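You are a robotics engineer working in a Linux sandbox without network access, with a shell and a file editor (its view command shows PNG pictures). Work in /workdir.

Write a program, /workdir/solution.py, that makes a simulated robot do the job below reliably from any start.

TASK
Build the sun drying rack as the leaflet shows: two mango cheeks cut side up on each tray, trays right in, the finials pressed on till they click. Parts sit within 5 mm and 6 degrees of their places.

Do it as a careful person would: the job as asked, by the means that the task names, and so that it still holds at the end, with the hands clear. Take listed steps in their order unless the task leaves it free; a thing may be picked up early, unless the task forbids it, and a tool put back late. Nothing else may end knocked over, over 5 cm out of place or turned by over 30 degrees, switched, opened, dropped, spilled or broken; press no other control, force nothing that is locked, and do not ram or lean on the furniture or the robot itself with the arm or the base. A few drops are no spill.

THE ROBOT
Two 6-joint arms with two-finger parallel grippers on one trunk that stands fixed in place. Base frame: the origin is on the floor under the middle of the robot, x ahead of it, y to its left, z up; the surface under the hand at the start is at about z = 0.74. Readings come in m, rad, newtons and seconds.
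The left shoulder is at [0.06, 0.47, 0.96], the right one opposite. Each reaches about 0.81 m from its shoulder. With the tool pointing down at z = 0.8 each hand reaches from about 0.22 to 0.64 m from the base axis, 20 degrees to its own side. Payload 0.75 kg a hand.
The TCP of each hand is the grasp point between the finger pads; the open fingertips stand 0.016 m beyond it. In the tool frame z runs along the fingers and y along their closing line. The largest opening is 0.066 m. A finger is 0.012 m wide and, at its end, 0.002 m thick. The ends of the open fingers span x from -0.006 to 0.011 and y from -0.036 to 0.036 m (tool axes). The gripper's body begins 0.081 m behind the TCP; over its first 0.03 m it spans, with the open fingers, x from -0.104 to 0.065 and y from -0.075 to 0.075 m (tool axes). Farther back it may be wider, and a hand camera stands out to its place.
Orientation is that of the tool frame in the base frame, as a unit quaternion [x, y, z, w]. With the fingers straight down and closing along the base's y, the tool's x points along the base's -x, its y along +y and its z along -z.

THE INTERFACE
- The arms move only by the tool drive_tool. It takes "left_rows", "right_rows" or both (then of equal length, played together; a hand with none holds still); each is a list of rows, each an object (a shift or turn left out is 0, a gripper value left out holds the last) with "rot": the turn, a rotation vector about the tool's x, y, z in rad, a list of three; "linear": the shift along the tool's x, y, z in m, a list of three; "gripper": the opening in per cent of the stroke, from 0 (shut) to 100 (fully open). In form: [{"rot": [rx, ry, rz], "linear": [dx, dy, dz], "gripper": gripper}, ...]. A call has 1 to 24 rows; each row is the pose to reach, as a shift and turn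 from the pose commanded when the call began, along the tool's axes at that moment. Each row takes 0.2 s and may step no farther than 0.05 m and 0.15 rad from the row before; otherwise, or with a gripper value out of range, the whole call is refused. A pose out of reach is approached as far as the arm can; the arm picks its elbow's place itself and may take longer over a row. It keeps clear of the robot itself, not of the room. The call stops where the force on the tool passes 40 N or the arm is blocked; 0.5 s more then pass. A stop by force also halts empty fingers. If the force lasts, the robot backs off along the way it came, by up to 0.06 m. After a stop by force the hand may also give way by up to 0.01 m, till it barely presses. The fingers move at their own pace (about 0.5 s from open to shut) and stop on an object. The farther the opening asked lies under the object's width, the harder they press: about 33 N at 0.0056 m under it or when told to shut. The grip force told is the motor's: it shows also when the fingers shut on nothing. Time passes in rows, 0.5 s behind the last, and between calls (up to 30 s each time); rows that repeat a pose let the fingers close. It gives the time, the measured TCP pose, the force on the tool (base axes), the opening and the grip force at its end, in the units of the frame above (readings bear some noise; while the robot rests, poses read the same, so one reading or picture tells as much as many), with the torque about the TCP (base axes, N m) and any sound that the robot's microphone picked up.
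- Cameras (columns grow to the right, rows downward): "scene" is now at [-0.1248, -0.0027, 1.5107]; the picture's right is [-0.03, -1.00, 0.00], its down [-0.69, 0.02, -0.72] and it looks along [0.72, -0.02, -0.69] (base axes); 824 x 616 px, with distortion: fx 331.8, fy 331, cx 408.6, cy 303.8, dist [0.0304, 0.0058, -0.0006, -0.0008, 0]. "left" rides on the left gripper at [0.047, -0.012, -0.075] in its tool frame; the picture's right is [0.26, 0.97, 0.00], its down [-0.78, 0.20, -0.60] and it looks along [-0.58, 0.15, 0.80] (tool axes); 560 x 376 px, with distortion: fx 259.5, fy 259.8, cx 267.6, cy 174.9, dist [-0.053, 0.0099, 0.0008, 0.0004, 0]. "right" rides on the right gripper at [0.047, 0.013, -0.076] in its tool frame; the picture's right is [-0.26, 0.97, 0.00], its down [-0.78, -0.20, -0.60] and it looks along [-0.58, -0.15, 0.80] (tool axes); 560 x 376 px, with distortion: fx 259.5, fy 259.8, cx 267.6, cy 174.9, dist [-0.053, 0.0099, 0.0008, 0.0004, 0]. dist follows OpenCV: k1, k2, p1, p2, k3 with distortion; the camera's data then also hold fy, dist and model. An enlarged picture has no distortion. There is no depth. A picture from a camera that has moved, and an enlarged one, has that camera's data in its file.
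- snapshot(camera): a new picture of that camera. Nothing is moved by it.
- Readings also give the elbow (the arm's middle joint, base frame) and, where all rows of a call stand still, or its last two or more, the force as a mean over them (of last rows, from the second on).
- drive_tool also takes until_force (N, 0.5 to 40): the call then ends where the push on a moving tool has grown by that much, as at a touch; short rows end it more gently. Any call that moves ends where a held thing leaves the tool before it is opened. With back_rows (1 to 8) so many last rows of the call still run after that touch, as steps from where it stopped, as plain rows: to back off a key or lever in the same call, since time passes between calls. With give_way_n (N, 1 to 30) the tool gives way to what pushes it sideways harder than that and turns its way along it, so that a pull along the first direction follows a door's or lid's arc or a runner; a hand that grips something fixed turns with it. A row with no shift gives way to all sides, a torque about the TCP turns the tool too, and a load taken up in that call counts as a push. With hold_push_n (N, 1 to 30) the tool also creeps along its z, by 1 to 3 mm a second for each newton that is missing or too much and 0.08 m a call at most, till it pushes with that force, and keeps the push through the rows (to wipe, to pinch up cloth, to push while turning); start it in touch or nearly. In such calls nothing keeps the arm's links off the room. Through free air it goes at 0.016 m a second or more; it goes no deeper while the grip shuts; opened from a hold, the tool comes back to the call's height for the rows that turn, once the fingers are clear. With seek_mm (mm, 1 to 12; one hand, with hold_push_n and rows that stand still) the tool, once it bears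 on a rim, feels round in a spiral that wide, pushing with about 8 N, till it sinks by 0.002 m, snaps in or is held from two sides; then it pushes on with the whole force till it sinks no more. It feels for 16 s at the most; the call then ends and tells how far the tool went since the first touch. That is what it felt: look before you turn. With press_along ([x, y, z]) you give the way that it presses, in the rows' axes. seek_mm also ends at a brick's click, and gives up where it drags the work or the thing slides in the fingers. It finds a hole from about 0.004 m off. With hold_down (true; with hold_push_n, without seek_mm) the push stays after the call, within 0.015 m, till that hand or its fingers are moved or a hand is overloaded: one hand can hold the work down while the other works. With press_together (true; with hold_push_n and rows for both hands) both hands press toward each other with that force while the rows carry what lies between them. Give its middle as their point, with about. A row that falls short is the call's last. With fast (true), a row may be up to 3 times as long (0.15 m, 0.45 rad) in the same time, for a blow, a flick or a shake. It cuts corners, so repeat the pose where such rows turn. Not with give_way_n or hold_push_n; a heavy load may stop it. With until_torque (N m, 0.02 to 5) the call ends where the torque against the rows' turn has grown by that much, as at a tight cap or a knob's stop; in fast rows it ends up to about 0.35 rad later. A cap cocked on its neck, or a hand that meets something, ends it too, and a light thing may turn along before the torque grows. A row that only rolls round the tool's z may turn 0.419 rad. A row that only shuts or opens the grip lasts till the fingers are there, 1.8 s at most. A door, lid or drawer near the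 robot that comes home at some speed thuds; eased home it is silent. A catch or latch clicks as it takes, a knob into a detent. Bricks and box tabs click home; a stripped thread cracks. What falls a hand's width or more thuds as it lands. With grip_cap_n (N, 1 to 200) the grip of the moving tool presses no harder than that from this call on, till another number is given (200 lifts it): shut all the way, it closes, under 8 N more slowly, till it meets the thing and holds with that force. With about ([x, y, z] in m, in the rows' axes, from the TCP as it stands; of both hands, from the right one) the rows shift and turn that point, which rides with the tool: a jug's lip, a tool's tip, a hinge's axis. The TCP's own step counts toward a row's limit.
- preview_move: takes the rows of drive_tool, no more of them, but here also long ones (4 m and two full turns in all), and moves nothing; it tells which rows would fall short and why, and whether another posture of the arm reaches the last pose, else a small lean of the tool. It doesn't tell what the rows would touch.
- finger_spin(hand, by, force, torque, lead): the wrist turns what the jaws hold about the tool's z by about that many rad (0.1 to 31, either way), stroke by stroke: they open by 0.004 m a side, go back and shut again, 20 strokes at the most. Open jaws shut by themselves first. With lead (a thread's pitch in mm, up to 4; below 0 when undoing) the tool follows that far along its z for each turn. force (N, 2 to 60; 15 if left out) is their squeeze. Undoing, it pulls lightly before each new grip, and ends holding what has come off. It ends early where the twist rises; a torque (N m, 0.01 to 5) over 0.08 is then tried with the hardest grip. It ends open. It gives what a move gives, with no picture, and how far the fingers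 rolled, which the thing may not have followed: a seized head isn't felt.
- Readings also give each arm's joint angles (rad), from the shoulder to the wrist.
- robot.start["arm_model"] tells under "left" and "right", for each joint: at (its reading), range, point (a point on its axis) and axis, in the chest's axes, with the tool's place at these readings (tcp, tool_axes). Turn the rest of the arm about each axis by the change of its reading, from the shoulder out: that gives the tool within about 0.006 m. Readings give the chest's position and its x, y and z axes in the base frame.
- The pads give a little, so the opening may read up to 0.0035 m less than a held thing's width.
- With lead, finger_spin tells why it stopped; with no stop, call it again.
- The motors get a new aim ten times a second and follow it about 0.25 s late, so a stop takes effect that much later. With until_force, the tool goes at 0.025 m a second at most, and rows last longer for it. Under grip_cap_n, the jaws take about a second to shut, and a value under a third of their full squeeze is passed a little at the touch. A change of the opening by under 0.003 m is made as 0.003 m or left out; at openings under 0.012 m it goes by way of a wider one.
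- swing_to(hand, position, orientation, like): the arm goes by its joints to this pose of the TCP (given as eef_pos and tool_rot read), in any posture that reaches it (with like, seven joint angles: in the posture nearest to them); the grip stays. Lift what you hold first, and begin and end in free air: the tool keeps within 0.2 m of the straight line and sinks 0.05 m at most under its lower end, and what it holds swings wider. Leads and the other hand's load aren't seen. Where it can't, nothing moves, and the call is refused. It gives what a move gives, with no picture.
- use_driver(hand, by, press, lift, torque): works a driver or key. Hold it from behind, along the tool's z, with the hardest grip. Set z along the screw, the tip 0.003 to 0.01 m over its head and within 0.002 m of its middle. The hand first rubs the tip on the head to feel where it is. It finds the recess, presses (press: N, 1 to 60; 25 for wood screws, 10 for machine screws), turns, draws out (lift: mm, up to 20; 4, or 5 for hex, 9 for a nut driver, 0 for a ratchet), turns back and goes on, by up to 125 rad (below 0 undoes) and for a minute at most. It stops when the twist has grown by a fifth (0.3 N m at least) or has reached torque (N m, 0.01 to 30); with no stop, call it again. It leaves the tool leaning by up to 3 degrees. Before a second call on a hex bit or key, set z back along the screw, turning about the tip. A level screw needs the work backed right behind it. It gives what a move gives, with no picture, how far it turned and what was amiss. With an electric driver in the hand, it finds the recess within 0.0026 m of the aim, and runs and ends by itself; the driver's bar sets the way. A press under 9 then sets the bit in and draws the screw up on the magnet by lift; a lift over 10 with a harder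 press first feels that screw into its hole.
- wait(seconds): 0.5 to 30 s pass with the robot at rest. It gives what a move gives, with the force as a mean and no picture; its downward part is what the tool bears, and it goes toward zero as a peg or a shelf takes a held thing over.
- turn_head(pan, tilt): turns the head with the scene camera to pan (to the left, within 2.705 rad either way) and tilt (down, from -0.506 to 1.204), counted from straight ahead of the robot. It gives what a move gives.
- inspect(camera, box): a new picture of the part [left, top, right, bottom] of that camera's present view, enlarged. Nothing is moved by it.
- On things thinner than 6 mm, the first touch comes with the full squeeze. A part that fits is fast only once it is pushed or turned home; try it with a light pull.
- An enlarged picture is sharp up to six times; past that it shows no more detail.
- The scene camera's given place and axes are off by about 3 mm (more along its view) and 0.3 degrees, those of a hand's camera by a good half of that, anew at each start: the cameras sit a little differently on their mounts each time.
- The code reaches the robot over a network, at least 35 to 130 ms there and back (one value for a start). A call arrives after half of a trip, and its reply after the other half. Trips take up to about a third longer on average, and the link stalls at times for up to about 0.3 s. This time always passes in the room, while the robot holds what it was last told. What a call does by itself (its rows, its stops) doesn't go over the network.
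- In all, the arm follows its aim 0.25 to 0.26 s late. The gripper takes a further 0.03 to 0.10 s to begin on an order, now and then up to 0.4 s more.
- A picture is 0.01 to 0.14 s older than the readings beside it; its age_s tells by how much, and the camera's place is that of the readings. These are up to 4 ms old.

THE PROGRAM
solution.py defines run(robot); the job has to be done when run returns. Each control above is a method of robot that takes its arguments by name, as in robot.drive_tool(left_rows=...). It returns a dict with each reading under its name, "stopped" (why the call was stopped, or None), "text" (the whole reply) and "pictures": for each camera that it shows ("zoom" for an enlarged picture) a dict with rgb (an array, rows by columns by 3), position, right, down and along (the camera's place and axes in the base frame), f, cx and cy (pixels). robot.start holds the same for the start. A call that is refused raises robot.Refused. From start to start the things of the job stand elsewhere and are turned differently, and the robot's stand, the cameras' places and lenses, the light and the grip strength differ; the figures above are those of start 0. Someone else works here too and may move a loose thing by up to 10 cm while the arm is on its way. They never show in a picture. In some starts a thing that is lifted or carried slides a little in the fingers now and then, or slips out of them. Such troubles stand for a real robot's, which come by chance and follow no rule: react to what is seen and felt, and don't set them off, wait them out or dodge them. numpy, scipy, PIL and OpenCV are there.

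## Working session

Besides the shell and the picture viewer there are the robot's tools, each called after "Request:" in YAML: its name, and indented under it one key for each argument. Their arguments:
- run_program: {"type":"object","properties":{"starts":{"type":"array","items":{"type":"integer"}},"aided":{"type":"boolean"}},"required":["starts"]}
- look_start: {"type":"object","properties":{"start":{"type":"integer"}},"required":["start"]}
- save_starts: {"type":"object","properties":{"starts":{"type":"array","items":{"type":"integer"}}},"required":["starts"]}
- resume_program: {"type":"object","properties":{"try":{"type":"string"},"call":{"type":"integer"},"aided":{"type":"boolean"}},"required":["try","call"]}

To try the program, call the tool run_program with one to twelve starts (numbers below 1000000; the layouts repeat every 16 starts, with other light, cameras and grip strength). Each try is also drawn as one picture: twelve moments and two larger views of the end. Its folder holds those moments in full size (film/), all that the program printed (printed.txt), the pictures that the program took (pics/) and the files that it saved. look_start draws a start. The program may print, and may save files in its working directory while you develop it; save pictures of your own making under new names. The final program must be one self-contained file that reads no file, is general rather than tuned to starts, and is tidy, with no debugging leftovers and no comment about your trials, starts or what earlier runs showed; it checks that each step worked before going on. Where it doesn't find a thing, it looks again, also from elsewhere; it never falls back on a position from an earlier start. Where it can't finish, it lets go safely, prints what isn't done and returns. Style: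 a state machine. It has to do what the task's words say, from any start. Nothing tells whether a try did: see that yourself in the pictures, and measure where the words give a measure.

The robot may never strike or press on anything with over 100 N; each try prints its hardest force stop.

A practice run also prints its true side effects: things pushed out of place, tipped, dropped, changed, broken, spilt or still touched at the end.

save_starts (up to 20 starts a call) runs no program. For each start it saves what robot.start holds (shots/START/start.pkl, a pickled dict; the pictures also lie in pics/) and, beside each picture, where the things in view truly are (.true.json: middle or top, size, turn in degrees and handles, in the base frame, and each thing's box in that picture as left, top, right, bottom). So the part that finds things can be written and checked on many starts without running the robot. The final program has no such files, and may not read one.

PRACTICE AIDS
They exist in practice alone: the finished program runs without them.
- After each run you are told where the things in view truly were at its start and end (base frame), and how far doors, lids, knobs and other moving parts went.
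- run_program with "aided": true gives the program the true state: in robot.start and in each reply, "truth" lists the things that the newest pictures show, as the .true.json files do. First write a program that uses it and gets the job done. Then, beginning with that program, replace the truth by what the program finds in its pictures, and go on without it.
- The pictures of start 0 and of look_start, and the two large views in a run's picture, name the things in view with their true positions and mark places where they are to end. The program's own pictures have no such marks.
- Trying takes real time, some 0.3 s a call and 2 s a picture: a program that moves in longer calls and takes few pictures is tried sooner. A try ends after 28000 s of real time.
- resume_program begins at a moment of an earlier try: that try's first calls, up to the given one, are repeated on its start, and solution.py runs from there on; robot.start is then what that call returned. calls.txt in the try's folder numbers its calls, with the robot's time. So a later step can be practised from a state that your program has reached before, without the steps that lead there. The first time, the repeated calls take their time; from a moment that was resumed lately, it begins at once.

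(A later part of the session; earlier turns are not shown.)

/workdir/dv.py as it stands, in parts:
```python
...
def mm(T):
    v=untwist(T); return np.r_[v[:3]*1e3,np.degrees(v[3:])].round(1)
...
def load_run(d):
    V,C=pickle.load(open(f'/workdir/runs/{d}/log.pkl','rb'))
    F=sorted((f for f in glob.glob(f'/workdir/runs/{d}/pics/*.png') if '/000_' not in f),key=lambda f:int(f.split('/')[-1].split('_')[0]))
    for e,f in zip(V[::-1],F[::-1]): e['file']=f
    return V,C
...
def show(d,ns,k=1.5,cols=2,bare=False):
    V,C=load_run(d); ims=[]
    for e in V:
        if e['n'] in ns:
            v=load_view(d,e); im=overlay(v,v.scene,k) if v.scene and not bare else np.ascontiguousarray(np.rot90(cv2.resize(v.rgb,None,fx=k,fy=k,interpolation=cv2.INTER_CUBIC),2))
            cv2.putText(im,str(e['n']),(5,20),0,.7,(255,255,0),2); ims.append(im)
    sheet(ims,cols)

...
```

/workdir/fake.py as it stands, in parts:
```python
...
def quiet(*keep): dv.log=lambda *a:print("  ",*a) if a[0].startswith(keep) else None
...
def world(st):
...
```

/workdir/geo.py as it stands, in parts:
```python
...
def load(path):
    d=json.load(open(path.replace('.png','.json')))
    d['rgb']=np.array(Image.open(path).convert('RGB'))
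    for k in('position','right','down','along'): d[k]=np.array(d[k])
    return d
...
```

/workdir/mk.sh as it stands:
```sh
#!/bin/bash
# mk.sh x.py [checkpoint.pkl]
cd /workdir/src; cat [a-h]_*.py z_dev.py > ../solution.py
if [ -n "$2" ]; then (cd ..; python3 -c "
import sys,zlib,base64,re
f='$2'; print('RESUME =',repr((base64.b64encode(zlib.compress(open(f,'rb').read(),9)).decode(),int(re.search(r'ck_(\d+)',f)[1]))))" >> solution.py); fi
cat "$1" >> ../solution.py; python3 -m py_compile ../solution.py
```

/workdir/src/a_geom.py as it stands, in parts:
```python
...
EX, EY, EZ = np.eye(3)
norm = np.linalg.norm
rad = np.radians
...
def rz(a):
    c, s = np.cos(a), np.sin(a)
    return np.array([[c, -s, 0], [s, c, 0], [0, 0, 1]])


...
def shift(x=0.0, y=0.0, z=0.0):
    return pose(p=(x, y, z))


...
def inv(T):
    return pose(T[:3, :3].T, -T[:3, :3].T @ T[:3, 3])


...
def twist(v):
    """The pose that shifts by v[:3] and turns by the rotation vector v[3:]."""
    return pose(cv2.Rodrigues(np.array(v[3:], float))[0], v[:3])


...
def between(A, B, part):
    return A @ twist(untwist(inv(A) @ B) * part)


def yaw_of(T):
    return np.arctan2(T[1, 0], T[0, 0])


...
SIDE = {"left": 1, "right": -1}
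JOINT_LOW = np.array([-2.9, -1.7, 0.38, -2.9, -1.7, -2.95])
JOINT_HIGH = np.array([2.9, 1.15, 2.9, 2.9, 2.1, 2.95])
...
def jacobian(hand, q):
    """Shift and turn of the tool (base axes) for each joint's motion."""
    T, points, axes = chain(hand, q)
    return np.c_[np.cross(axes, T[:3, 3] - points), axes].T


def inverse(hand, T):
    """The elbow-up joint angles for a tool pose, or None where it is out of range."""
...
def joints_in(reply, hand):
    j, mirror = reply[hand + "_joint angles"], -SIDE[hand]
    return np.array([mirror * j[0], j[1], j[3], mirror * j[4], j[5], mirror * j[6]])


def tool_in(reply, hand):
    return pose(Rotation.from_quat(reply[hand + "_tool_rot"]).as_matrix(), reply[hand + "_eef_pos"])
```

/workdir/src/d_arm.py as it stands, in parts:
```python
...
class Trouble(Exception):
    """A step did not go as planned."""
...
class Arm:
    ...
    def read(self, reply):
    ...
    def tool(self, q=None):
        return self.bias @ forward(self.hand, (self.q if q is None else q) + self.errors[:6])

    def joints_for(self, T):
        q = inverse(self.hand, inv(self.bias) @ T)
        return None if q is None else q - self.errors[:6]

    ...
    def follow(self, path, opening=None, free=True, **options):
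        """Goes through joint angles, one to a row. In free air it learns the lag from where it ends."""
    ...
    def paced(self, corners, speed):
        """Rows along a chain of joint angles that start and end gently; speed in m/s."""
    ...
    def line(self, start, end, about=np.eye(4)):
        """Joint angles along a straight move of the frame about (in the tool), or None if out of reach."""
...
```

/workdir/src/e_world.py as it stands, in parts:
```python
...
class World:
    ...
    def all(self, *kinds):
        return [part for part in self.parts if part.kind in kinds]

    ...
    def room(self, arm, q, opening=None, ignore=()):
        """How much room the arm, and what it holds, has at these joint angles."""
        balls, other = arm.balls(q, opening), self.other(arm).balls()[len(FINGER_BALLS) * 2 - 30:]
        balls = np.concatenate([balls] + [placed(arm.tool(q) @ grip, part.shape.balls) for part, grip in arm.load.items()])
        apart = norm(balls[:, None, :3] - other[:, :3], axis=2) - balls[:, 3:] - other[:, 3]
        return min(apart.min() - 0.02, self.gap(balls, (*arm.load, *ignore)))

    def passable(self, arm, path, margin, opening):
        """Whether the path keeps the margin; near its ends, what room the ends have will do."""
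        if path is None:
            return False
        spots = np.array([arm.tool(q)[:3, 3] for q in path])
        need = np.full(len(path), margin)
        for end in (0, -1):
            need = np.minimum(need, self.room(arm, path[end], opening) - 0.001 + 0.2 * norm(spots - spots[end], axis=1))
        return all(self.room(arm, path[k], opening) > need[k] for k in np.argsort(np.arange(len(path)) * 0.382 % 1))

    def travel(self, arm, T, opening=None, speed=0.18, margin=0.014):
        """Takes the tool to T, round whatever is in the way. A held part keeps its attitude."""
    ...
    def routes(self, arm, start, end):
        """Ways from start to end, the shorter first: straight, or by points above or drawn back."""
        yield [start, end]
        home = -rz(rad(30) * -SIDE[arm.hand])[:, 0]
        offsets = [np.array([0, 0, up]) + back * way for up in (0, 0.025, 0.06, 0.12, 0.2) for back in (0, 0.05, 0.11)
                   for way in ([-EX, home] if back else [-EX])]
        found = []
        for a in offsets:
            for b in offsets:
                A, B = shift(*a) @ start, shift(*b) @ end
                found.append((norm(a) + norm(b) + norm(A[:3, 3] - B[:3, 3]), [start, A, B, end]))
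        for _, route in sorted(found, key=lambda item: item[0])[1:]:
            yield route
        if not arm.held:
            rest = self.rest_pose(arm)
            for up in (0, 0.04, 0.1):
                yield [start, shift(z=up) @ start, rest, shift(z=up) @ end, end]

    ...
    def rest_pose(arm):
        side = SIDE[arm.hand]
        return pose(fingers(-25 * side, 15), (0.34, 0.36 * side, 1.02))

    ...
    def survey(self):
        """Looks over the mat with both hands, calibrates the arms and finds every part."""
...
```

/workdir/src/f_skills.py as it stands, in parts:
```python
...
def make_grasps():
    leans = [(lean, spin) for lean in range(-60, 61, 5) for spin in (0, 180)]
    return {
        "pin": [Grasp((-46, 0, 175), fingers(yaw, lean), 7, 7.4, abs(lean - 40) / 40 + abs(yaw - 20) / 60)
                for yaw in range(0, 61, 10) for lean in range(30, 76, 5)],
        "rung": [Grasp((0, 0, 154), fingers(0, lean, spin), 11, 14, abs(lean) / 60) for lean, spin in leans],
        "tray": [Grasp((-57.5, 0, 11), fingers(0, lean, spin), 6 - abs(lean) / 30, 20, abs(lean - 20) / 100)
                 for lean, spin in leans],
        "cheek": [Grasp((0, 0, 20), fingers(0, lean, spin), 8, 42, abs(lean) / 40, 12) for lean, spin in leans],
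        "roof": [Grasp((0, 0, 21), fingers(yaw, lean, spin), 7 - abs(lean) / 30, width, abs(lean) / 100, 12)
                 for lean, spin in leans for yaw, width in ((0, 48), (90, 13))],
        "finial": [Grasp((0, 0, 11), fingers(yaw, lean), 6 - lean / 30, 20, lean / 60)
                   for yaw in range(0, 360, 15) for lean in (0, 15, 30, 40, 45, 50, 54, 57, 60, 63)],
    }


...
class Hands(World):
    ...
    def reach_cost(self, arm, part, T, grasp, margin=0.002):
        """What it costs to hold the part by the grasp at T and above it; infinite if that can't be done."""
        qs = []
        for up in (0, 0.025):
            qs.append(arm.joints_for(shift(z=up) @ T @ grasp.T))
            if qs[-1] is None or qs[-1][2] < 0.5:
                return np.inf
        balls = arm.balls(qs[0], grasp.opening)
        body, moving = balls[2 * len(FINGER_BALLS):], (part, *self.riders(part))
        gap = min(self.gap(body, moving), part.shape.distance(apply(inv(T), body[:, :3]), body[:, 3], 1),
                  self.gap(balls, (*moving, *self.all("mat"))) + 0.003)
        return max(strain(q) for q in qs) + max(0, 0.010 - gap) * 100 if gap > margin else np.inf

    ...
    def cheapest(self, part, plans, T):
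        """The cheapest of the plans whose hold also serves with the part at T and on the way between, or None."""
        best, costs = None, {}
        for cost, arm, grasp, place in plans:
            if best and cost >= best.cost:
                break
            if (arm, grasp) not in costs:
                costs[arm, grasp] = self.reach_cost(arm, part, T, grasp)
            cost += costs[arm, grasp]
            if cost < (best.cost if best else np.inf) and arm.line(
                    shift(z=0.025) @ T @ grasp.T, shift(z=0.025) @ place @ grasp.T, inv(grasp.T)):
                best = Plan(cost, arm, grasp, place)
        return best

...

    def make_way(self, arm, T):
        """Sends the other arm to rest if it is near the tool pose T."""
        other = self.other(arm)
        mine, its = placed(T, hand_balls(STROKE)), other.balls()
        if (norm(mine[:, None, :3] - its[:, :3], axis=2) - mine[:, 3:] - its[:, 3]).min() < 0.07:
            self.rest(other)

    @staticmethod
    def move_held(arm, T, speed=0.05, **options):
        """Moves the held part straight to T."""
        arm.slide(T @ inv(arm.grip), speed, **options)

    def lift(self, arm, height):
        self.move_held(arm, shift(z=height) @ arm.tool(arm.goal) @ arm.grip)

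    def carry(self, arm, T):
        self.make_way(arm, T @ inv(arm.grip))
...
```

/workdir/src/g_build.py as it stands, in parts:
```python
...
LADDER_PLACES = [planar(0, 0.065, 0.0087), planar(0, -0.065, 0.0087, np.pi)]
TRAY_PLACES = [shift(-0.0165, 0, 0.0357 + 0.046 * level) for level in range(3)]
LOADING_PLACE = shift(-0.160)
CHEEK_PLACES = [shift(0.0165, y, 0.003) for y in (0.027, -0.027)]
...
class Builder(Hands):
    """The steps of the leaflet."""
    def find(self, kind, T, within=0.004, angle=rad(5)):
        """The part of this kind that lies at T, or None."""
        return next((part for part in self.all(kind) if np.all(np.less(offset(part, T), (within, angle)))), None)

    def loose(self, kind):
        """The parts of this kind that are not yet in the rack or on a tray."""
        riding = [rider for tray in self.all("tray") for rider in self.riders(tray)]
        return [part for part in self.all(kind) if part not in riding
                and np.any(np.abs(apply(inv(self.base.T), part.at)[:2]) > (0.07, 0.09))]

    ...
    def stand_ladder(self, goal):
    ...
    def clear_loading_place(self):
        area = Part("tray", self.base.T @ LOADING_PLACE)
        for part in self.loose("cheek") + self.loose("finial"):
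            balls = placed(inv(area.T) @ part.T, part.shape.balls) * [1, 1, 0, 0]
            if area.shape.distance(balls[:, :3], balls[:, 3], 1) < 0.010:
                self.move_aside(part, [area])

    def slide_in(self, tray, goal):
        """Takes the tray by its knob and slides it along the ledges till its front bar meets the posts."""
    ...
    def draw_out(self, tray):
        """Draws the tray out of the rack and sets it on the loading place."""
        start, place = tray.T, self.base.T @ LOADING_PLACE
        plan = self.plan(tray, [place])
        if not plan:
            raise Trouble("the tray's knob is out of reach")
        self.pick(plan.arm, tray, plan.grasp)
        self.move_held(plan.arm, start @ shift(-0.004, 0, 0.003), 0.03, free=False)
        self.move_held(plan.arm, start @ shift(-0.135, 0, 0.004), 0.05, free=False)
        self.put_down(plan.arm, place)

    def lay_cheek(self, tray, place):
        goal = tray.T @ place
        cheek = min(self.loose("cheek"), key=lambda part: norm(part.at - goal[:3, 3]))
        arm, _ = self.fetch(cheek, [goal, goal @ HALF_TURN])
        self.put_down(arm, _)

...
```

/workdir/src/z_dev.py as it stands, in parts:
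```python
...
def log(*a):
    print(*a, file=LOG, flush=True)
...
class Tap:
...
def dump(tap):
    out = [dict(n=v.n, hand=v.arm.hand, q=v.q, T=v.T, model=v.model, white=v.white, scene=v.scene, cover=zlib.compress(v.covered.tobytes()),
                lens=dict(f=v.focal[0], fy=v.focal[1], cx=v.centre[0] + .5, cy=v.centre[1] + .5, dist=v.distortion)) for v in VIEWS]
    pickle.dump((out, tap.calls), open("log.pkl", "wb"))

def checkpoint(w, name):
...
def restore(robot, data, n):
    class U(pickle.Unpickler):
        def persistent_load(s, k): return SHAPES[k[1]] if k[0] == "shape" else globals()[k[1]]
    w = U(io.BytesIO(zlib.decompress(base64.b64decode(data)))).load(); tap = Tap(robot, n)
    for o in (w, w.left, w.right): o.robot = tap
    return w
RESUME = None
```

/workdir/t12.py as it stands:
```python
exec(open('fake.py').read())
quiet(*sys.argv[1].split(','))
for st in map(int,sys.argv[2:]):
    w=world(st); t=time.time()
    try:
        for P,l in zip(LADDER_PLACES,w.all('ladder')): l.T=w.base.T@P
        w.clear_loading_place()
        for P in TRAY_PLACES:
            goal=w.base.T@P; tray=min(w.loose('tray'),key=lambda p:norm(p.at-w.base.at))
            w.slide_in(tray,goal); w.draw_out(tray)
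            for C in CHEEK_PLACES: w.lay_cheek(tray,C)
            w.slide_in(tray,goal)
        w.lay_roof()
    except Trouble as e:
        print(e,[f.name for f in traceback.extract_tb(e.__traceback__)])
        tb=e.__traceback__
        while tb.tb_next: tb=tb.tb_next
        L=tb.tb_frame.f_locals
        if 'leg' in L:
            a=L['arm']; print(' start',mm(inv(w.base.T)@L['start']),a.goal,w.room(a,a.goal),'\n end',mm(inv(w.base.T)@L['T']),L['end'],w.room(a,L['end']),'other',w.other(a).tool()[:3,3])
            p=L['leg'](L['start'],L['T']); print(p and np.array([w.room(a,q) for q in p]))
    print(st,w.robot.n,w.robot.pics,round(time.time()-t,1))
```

```bash
cd /workdir && python3 - <<'E'
s=open('src/g_build.py').read()
s=s.replace("shift(-0.160)","shift(-0.167)").replace("start @ shift(-0.135, 0, 0.004)","start @ shift(-0.160, 0, 0.004)")
open('src/g_build.py','w').write(s)
s=open('src/e_world.py').read()
s=s.replace("for back in (0, 0.05, 0.11)","for back in (0, 0.02, 0.05, 0.11)")
open('src/e_world.py','w').write(s)
s=open('t12.py').read()
s+="""
            if p is None:
                A,B=L['start']@a.grip,L['T']@a.grip
                for k in np.linspace(0,1,9): print(a.joints_for(between(A,B,k)@inv(a.grip)))
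"""
s=s.replace("    print(st,w.robot.n,w.robot.pics,round(time.time()-t,1))\n","")+"    print(st,w.robot.n,w.robot.pics,round(time.time()-t,1))\n"
open('t12.py','w').write(s)
E
python3 t12.py none 12 0 1 14
```

```text
no clear way for the right arm ['<module>', 'draw_out', 'put_down', 'lower', 'carry', 'travel']
 start [-238.4    0.   105.7  175.7   -0.    39. ] [ 1.179  0.616  1.422 -0.488  0.985 -1.713] 0.0068454447630691695 
 end [-230.9    0.    40.  -175.7    0.   -39. ] [ 1.165  0.742  1.438 -0.54   0.856 -1.64 ] 0.012654009690183621 other [0.34 0.36 1.02]
[0.007 0.008 0.009 0.011 0.012 0.013 0.013]
12 102 34 17.7
no clear way for the right arm ['<module>', 'draw_out', 'put_down', 'lower', 'carry', 'travel']
 start [-238.4    0.   105.7 -175.7    0.   -39. ] [ 1.179  0.616  1.422 -0.488  0.985 -1.713] 0.006845444763069253 
 end [-230.9    0.    40.  -175.7    0.   -39. ] [ 1.165  0.742  1.438 -0.54   0.856 -1.64 ] 0.012654009690183739 other [0.34 0.36 1.02]
[0.007 0.008 0.009 0.011 0.012 0.013 0.013]
0 124 40 17.1
no clear way for the right arm ['<module>', 'draw_out', 'put_down', 'lower', 'carry', 'travel']
 start [-233.8   -0.   153.4   -0.   160.     0. ] [ 1.235  0.508  1.417 -0.366  1.125  1.379] 0.03627531841800957 
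 end [-226.3    0.    41.7   -0.   160.     0. ] [ 1.221  0.695  1.496 -0.432  0.874  1.488] 0.012654009690184034 other [0.254 0.156 1.055]
[0.036 0.027 0.02  0.017 0.016 0.015 0.016 0.014 0.013 0.012 0.013]
1 175 60 26.3
14 235 81 26.7
```

```bash
cd /workdir && python3 - <<'E'
s=open('src/e_world.py').read()
a=s.index("    def passable("); b=s.index("    @staticmethod\n    def rest_pose")
s=s[:a]+'''    def travel(self, arm, T, opening=None, speed=0.18):
        """Takes the tool to T, round whatever is in the way. A held part keeps its attitude."""
        arm.bias = np.eye(4)
        if arm.joints_for(T) is None:
            raise Trouble(f"the {arm.hand} arm can't reach")
        widest = max(opening or 0, arm.opening)
        path = self.way(arm, T, widest, 0.014) or self.way(arm, T, widest, 0.004)
        if not path:
            raise Trouble(f"no clear way for the {arm.hand} arm")
        arm.follow(arm.paced(path, speed), opening)

    def way(self, arm, end, opening, margin):
        """Joint angles along the shortest route that keeps the margin; near its ends, what room they have will do."""
        start, legs = arm.tool(arm.goal), {}
        ends = [(T[:3, 3], self.room(arm, q, opening) - 0.001) for T, q in ((start, arm.goal), (end, arm.joints_for(end)))]

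        def clear(q):
            at = arm.tool(q)[:3, 3]
            return self.room(arm, q, opening) > min(margin, *(room + 0.2 * norm(at - spot) for spot, room in ends))

        def leg(a, b):
            key = a.tobytes() + b.tobytes()
            if key not in legs:
                qa, qb = arm.goal if a is start else arm.joints_for(a), arm.joints_for(b)
                path = []
                if qa is not None and qb is not None:
                    count = int(np.abs((qb - qa) * [6, 6, 4, 2, 2, 1]).max() / 0.12) + 2
                    path = arm.line(a, b, arm.grip) or [] if arm.held else list(np.linspace(qa, qb, count))
                legs[key] = path if all(clear(path[k]) for k in np.argsort(np.arange(1, len(path) + 1) * 0.382 % 1)) else []
            return legs[key]

        for a, *middle, b in self.routes(arm, start, end):
            stops = [start, a, *middle, b, end]
            if leg(start, a) and leg(b, end) and all(leg(*pair) for pair in zip(stops, stops[1:])):
                return sum((leg(*pair) for pair in zip(stops, stops[1:])), [])

    def routes(self, arm, start, end):
        """The points that ways from start to end may pass, the shorter ways first: above the two or drawn back."""
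        home = -rz(rad(30) * -SIDE[arm.hand])[:, 0]
        offsets = [shift(*(up * EZ + back * way)) for up in (0, 0.025, 0.06, 0.12, 0.2) for back in (0, 0.02, 0.05, 0.11)
                   for way in ([-EX, home] if back else [-EX])]
        found = [[a @ start, b @ end] for a in offsets for b in offsets]
        found += [[shift(z=up) @ start, self.rest_pose(arm), shift(z=up) @ end] for up in (0, 0.04, 0.1) if not arm.held]
        return sorted(found, key=lambda route: norm(np.diff([T[:3, 3] for T in (start, *route, end)], axis=0), axis=1).sum()
                      + 0.01 * norm(route[0] - start) + 0.01 * norm(route[-1] - end))

'''+s[b:]
open('src/e_world.py','w').write(s)
s=open('src/f_skills.py').read()
s=s.replace("20, abs(lean - 20) / 100)","20, abs(lean - 20) / 100 + spin / 400)")
open('src/f_skills.py','w').write(s)
s=open('t12.py').read()
a=s.index("        tb=e.__tr"); b=s.index("    print(st,w.robot.n")
s=s[:a]+s[b:]
open('t12.py','w').write(s)
E
python3 t12.py none 0 1 2 3 4 5 6 7 > /tmp/a.txt & python3 t12.py none 8 9 10 11 12 13 14 15; wait; cat /tmp/a.txt
```

```text
8 226 78 10.0
9 224 78 10.1
no clear way for the right arm ['<module>', 'lay_cheek', 'put_down', 'lower', 'carry', 'travel']
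10 55 17 13.5
11 224 78 9.4
12 224 78 10.2
the left arm can't reach ['<module>', 'slide_in', 'move_held', 'slide']
13 37 12 2.6
14 235 81 11.3
the left arm can't reach ['<module>', 'slide_in', 'move_held', 'slide']
15 27 9 2.4
0 247 84 10.1
1 235 81 11.6
2 225 78 10.7
the left arm can't reach ['<module>', 'slide_in', 'move_held', 'slide']
3 35 12 2.4
the left arm can't reach ['<module>', 'slide_in', 'move_held', 'slide']
4 27 9 2.3
5 264 90 9.5
6 223 78 10.4
7 224 78 10.2
```

```bash
cd /workdir && cat > t13.py <<'E'
exec(open('fake.py').read())
quiet('pick')
for st in map(int,sys.argv[1:]):
    w=world(st); t=time.time()
    try:
        for P,l in zip(LADDER_PLACES,w.all('ladder')): l.T=w.base.T@P
        w.clear_loading_place()
        goal=w.base.T@TRAY_PLACES[0]; tray=min(w.loose('tray'),key=lambda p:norm(p.at-w.base.at))
        w.slide_in(tray,goal); w.draw_out(tray)
        for C in CHEEK_PLACES: w.lay_cheek(tray,C)
    except Trouble as e:
        tb=e.__traceback__
        while tb.tb_next: tb=tb.tb_next
        L=tb.tb_frame.f_locals; a=L.get('arm',L['self']); print(e,a.goal,mm(inv(w.base.T)@a.tool()),mm(inv(w.base.T)@L['T']),a.joints_for(L['T']))
        A,B=a.tool()@a.grip,L['T']@a.grip
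        for k in np.linspace(0,1,7): print(a.joints_for(between(A,B,k)@inv(a.grip)))
E
python3 t13.py 4 10
```

```text
   pick cheek right 100 0.8 [0. 0. 0. 0. 0. 0.] grasp [  0.6   0.   28.2   0.  170.    0. ]
   pick tray left 100 0.8 [0. 0. 0. 0. 0. 0.] grasp [-65.2   0.   20.    0.  130.    0. ]
the left arm can't reach [-1.189  1.122  0.795  0.951  1.063 -1.611] [-91.7   0.   57.7   0.  130.   -0. ] [-79.7   0.   55.7   0.  130.    0. ] None
[-1.189  1.122  0.795  0.951  1.063 -1.611]
[-1.186  1.127  0.786  0.949  1.063 -1.605]
[-1.183  1.132  0.777  0.947  1.063 -1.6  ]
[-1.18   1.137  0.768  0.945  1.062 -1.594]
[-1.177  1.142  0.759  0.944  1.062 -1.588]
[-1.174  1.147  0.75   0.942  1.063 -1.582]
None
   pick cheek right 100 0.8 [0. 0. 0. 0. 0. 0.] grasp [  2.   0.  28.   0. 180.   0.]
   pick tray left 100 0.8 [0. 0. 0. 0. 0. 0.] grasp [-59.3   0.   21.7   0.  160.    0. ]
   pick tray right 100 0.8 [0. 0. 0. 0. 0. 0.] grasp [-59.3   0.   21.7   0.  160.    0. ]
   pick tray right 100 0.8 [0. 0. 0. 0. 0. 0.] grasp [-59.3   0.   21.7   0.  160.    0. ]
   pick cheek right 100 0.8 [0. 0. 0. 0. 0. 0.] grasp [  2.   0.  28.   0. 180.   0.]
no clear way for the right arm [0.706 0.548 1.67  0.    0.923 0.706] [-170. -113.   56.   -0. -180.    0.] [-152.5   27.    51.   180.    -0.    -0. ] [ 0.877  0.919  0.977  0.     1.246 -2.264]
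[0.706 0.548 1.67  0.    0.923 0.706]
[ 0.738  0.596  1.584 -0.     0.962  1.262]
[ 0.769  0.647  1.491 -0.     1.004  1.816]
[ 0.798  0.702  1.389 -0.     1.051  2.369]
[0.827 0.763 1.274 0.    1.105 2.921]
[ 0.853  0.834  1.139  0.     1.168 -2.812]
[ 0.877  0.919  0.977  0.     1.246 -2.264]
```

```bash
cd /workdir && python3 - <<'E'
s=open('src/f_skills.py').read()
s=s.replace("            if qs[-1] is None or qs[-1][2] < 0.5:\n","            if qs[-1] is None or np.any((qs[-1] < JOINT_LOW + 0.12) | (qs[-1] > JOINT_HIGH - 0.04)):\n")
s=s.replace('''            cost += costs[arm, grasp]
            if cost < (best.cost if best else np.inf) and arm.line(''','''            turn = abs(yaw_of(inv(T) @ place))
            cost += costs[arm, grasp] + 0.1 * turn
            if cost < (best.cost if best else np.inf) and turn < rad(170) and arm.line(''')
open('src/f_skills.py','w').write(s)
E
python3 t12.py none 0 1 2 3 4 5 6 7 > /tmp/a.txt & python3 t12.py none 8 9 10 11 12 13 14 15; wait; cat /tmp/a.txt
cat > src/x4.py <<'E'
def run(robot):
    w = restore(robot, *RESUME) if RESUME else Builder(Tap(robot)); tap = w.robot
    try:
        if not RESUME:
            w.survey(); checkpoint(w, "survey")
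        for P in LADDER_PLACES:
            if not w.find("ladder", w.base.T @ P):
                w.stand_ladder(w.base.T @ P); checkpoint(w, "ladder")
        w.clear_loading_place()
        for P in TRAY_PLACES[:1]:
            goal = w.base.T @ P; tray = min(w.loose('tray'), key=lambda p: norm(p.at - w.base.at))
            w.slide_in(tray, goal); checkpoint(w, "fitted"); w.draw_out(tray); checkpoint(w, "drawn")
            for C in CHEEK_PLACES: w.lay_cheek(tray, C)
            checkpoint(w, "loaded")
            w.slide_in(tray, goal); checkpoint(w, "shelved")
    except Exception:
        traceback.print_exc(); log(traceback.format_exc())
    dump(tap)
E
ls runs/009_start12/*.pkl; ./mk.sh x4.py runs/009_start12/ck_0101_ladder.pkl
```

```text
8 225 78 11.5
9 222 78 12.0
10 254 87 10.6
11 236 81 12.9
12 224 78 11.6
13 265 90 13.7
14 235 81 12.3
15 246 84 13.8
0 244 84 10.8
1 235 81 13.6
2 224 78 11.0
3 251 87 12.8
4 243 84 12.8
5 294 99 16.1
6 221 78 12.2
7 224 78 11.7
runs/009_start12/ck_0041_survey.pkl
runs/009_start12/ck_0063_ladder.pkl
runs/009_start12/ck_0101_ladder.pkl
runs/009_start12/log.pkl
```

Request:
resume_program:
  try: "runs/009_start12"
  call: 101

```text
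start 12: the program ran to its end; ended at 203 s after 16 calls; force stops 0; side effects: none; picture: runs/010_start12/film.png
truly, at the start (base frame, m): ladder side middle [0.575, -0.157, 0.842], turned -90.0 degrees; ladder side middle [0.575, -0.222, 0.842], turned -90.0 degrees; cane tray middle [0.573, 0.168, 0.757], turned -90.0 degrees; mango cheek middle [0.419, -0.067, 0.759], turned -78.0 degrees; mango cheek middle [0.438, -0.16, 0.759], turned -63.0 degrees; cane tray middle [0.573, 0.333, 0.757], turned -90.0 degrees; mango cheek middle [0.372, -0.287, 0.759], turned 5.0 degrees; mango cheek middle [0.447, -0.287, 0.759], turned 0.0 degrees; cane tray middle [0.411, 0.333, 0.757], turned -90.0 degrees; mango cheek middle [0.372, -0.392, 0.759], turned 10.0 degrees; mango cheek middle [0.447, -0.392, 0.759], turned 5.0 degrees; net roof middle [0.575, -0.359, 0.763], turned -90.0 degrees; red finial middle [0.375, 0.208, 0.758], turned -90.0 degrees; red finial middle [0.455, 0.237, 0.758], turned -58.0 degrees; red finial middle [0.381, 0.083, 0.758], turned 162.0 degrees; red finial middle [0.462, 0.123, 0.758], turned 39.0 degrees
truly, at the end (base frame, m): ladder side middle [0.57, 0.043, 0.85], turned -90.0 degrees; ladder side middle [0.57, -0.077, 0.85], turned 90.0 degrees; cane tray middle [0.556, 0.194, 0.757], turned -90.0 degrees; mango cheek middle [0.402, -0.11, 0.759], turned -91.0 degrees; mango cheek middle [0.438, -0.16, 0.759], turned -63.0 degrees; cane tray middle [0.573, 0.333, 0.757], turned -90.0 degrees; mango cheek middle [0.372, -0.287, 0.759], turned 5.0 degrees; mango cheek middle [0.447, -0.287, 0.759], turned 0.0 degrees; cane tray middle [0.411, 0.333, 0.757], turned -90.0 degrees; mango cheek middle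 [0.372, -0.392, 0.759], turned 10.0 degrees; mango cheek middle [0.447, -0.392, 0.759], turned 5.0 degrees; net roof middle [0.575, -0.359, 0.763], turned -90.0 degrees; red finial middle [0.375, 0.208, 0.758], turned -90.0 degrees; red finial middle [0.455, 0.237, 0.758], turned -58.0 degrees; red finial middle [0.381, 0.083, 0.758], turned 161.0 degrees; red finial middle [0.462, 0.123, 0.758], turned 39.0 degrees
Traceback (most recent call last):
  File "solution.py", line 1563, in run
    w.slide_in(tray, goal); checkpoint(w, "fitted"); w.draw_out(tray); checkpoint(w, "drawn")
    ~~~~~~~~~~^^^^^^^^^^^^
  File "solution.py", line 1435, in slide_in
    arm, _ = self.fetch(tray, [goal])
             ~~~~~~~~~~^^^^^^^^^^^^^^
  File "solution.py", line 1184, in fetch
    self.pick(plan.arm, part, plan.grasp)
    ~~~~~~~~~^^^^^^^^^^^^^^^^^^^^^^^^^^^^
  File "solution.py", line 1216, in pick
    raise Trouble(f"the {part.kind} is not where it was")
<run_path>.Trouble: the tray is not where it was
```

```bash
cd /workdir && cat runs/010_start12/log.txt | head -20; python3 -c "
from dv import *
V,C=load_run('010_start12'); ns=[e['n'] for e in V]; print(ns)
show('010_start12',ns,k=1,cols=2)
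"
```

```text
pick cheek right 57 0.91 [-0.3 0.9 -0.0 | -0.0 -0.0 1.1] grasp [-2.0 -0.0 28.0 | 180.0 0.0 0.0]
  at grasp [1.1 0.2 -0.8 | 0.1 0.3 0.2]
  closed 0.0401 4.2 [0.4 1.4 1.7 | -0.2 0.0 -0.5]
  measure 110 0.2 43 0.84 moved [-0.7 0.1 -0.8 | -0.0 -0.4 0.1]
  lowered [0.5 0.9 -0.2 | 0.3 -0.1 0.0] [2.3, 1.4, 3.0]
  put 57 0.95 [0.5 2.4 -0.0 | -0.0 -0.0 -0.6]
pick tray left 168 0.28 [-0.9 0.6 -0.0 | -0.0 -0.0 0.2] grasp [-62.3 0.0 21.3 | 0.0 145.0 0.0]
Traceback (most recent call last):
  File "solution.py", line 1563, in run
    w.slide_in(tray, goal); checkpoint(w, "fitted"); w.draw_out(tray); checkpoint(w, "drawn")
    ~~~~~~~~~~^^^^^^^^^^^^
  File "solution.py", line 1435, in slide_in
    arm, _ = self.fetch(tray, [goal])
             ~~~~~~~~~~^^^^^^^^^^^^^^
  File "solution.py", line 1184, in fetch
    self.pick(plan.arm, part, plan.grasp)
    ~~~~~~~~~^^^^^^^^^^^^^^^^^^^^^^^^^^^^
  File "solution.py", line 1216, in pick
    raise Trouble(f"the {part.kind} is not where it was")
<run_path>.Trouble: the tray is not where it was
[104, 110, 115, 117]
```

View /workdir/pics/a.png

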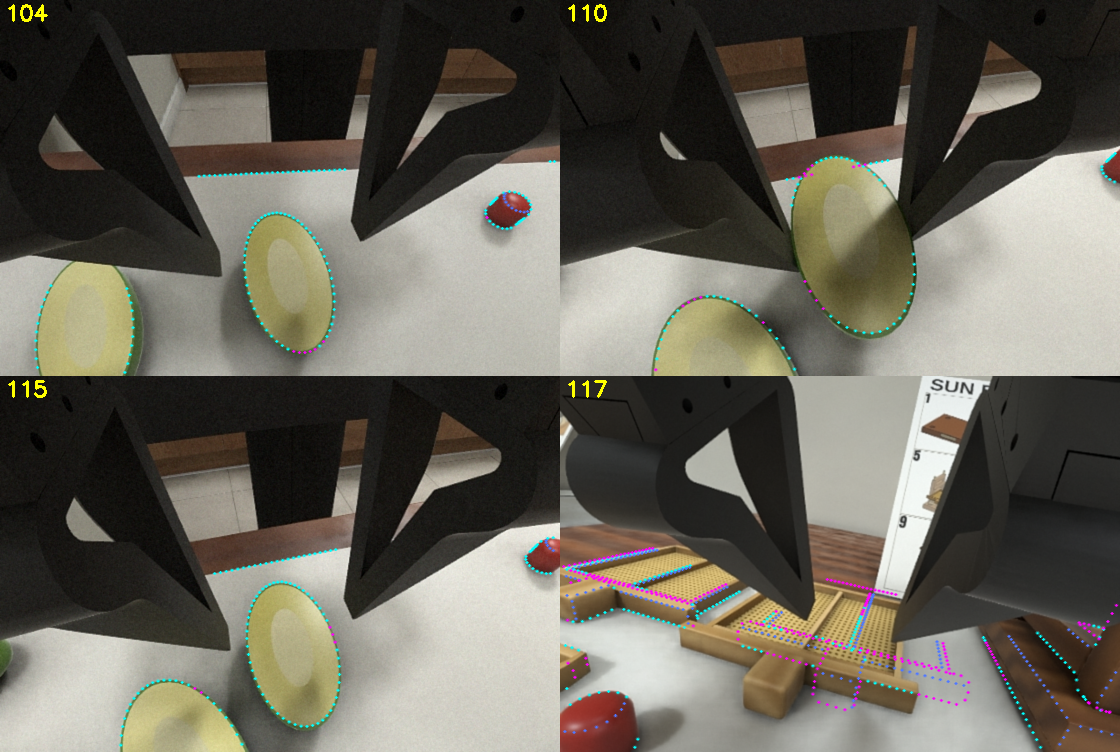

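```bash
cd /workdir
cat > t14.py <<'E'
from dv import *
X={h:[] for h in SIDE}
for d,st in(('009_start12',12),('009_start5',5),('008_start12',12)):
    V,C=load_run(d); s=pickle.load(open(f'shots/{st}/start.pkl','rb')); aim={h:tool_in(s,h) for h in SIDE}
    for n,name,kw,r in C:
        if name!='drive_tool': continue
        for h in SIDE:
            if h+'_rows' in kw:
                row=kw[h+'_rows'][-1]; aim[h]=aim[h]@twist(row['linear']+row['rot']); qc=inverse(h,aim[h]); q=joints_in(r,h)
                if qc is not None: X[h].append(np.r_[qc-q,jacobian(h,q).T@np.r_[r[h+'_wrist_force'],r[h+'_torque']]])
for h in SIDE:
    A=np.array(X[h])
    for j in range(6):
        k,b=np.polyfit(A[:,j],A[:,6+j],1); print(h,j,'k',round(k,1),'b',round(b,2),'corr',np.corrcoef(A[:,j],A[:,6+j])[0,1].round(2),'sd dq',(A[:,j].std()*1e3).round(1),'sd tau',A[:,6+j].std().round(2))
E
python3 t14.py
```

```text
left 0 k -64.4 b -0.09 corr -0.34 sd dq 2.7 sd tau 0.5
left 1 k -18.5 b 0.25 corr -0.28 sd dq 16.1 sd tau 1.05
left 2 k -294.1 b 0.67 corr -0.9 sd dq 7.5 sd tau 2.45
left 3 k 1.7 b -0.02 corr 0.05 sd dq 5.1 sd tau 0.17
left 4 k 133.9 b 0.68 corr 0.49 sd dq 5.2 sd tau 1.42
left 5 k -6.1 b -0.02 corr -0.66 sd dq 5.7 sd tau 0.05
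right 0 k -154.7 b 0.22 corr -0.44 sd dq 2.6 sd tau 0.93
right 1 k -41.3 b -0.41 corr -0.44 sd dq 21.8 sd tau 2.07
right 2 k -197.8 b 0.71 corr -0.79 sd dq 11.1 sd tau 2.78
right 3 k -10.1 b -0.03 corr -0.28 sd dq 6.2 sd tau 0.22
right 4 k 82.5 b 0.18 corr 0.25 sd dq 5.7 sd tau 1.86
right 5 k -0.7 b 0.0 corr -0.12 sd dq 6.9 sd tau 0.04
```

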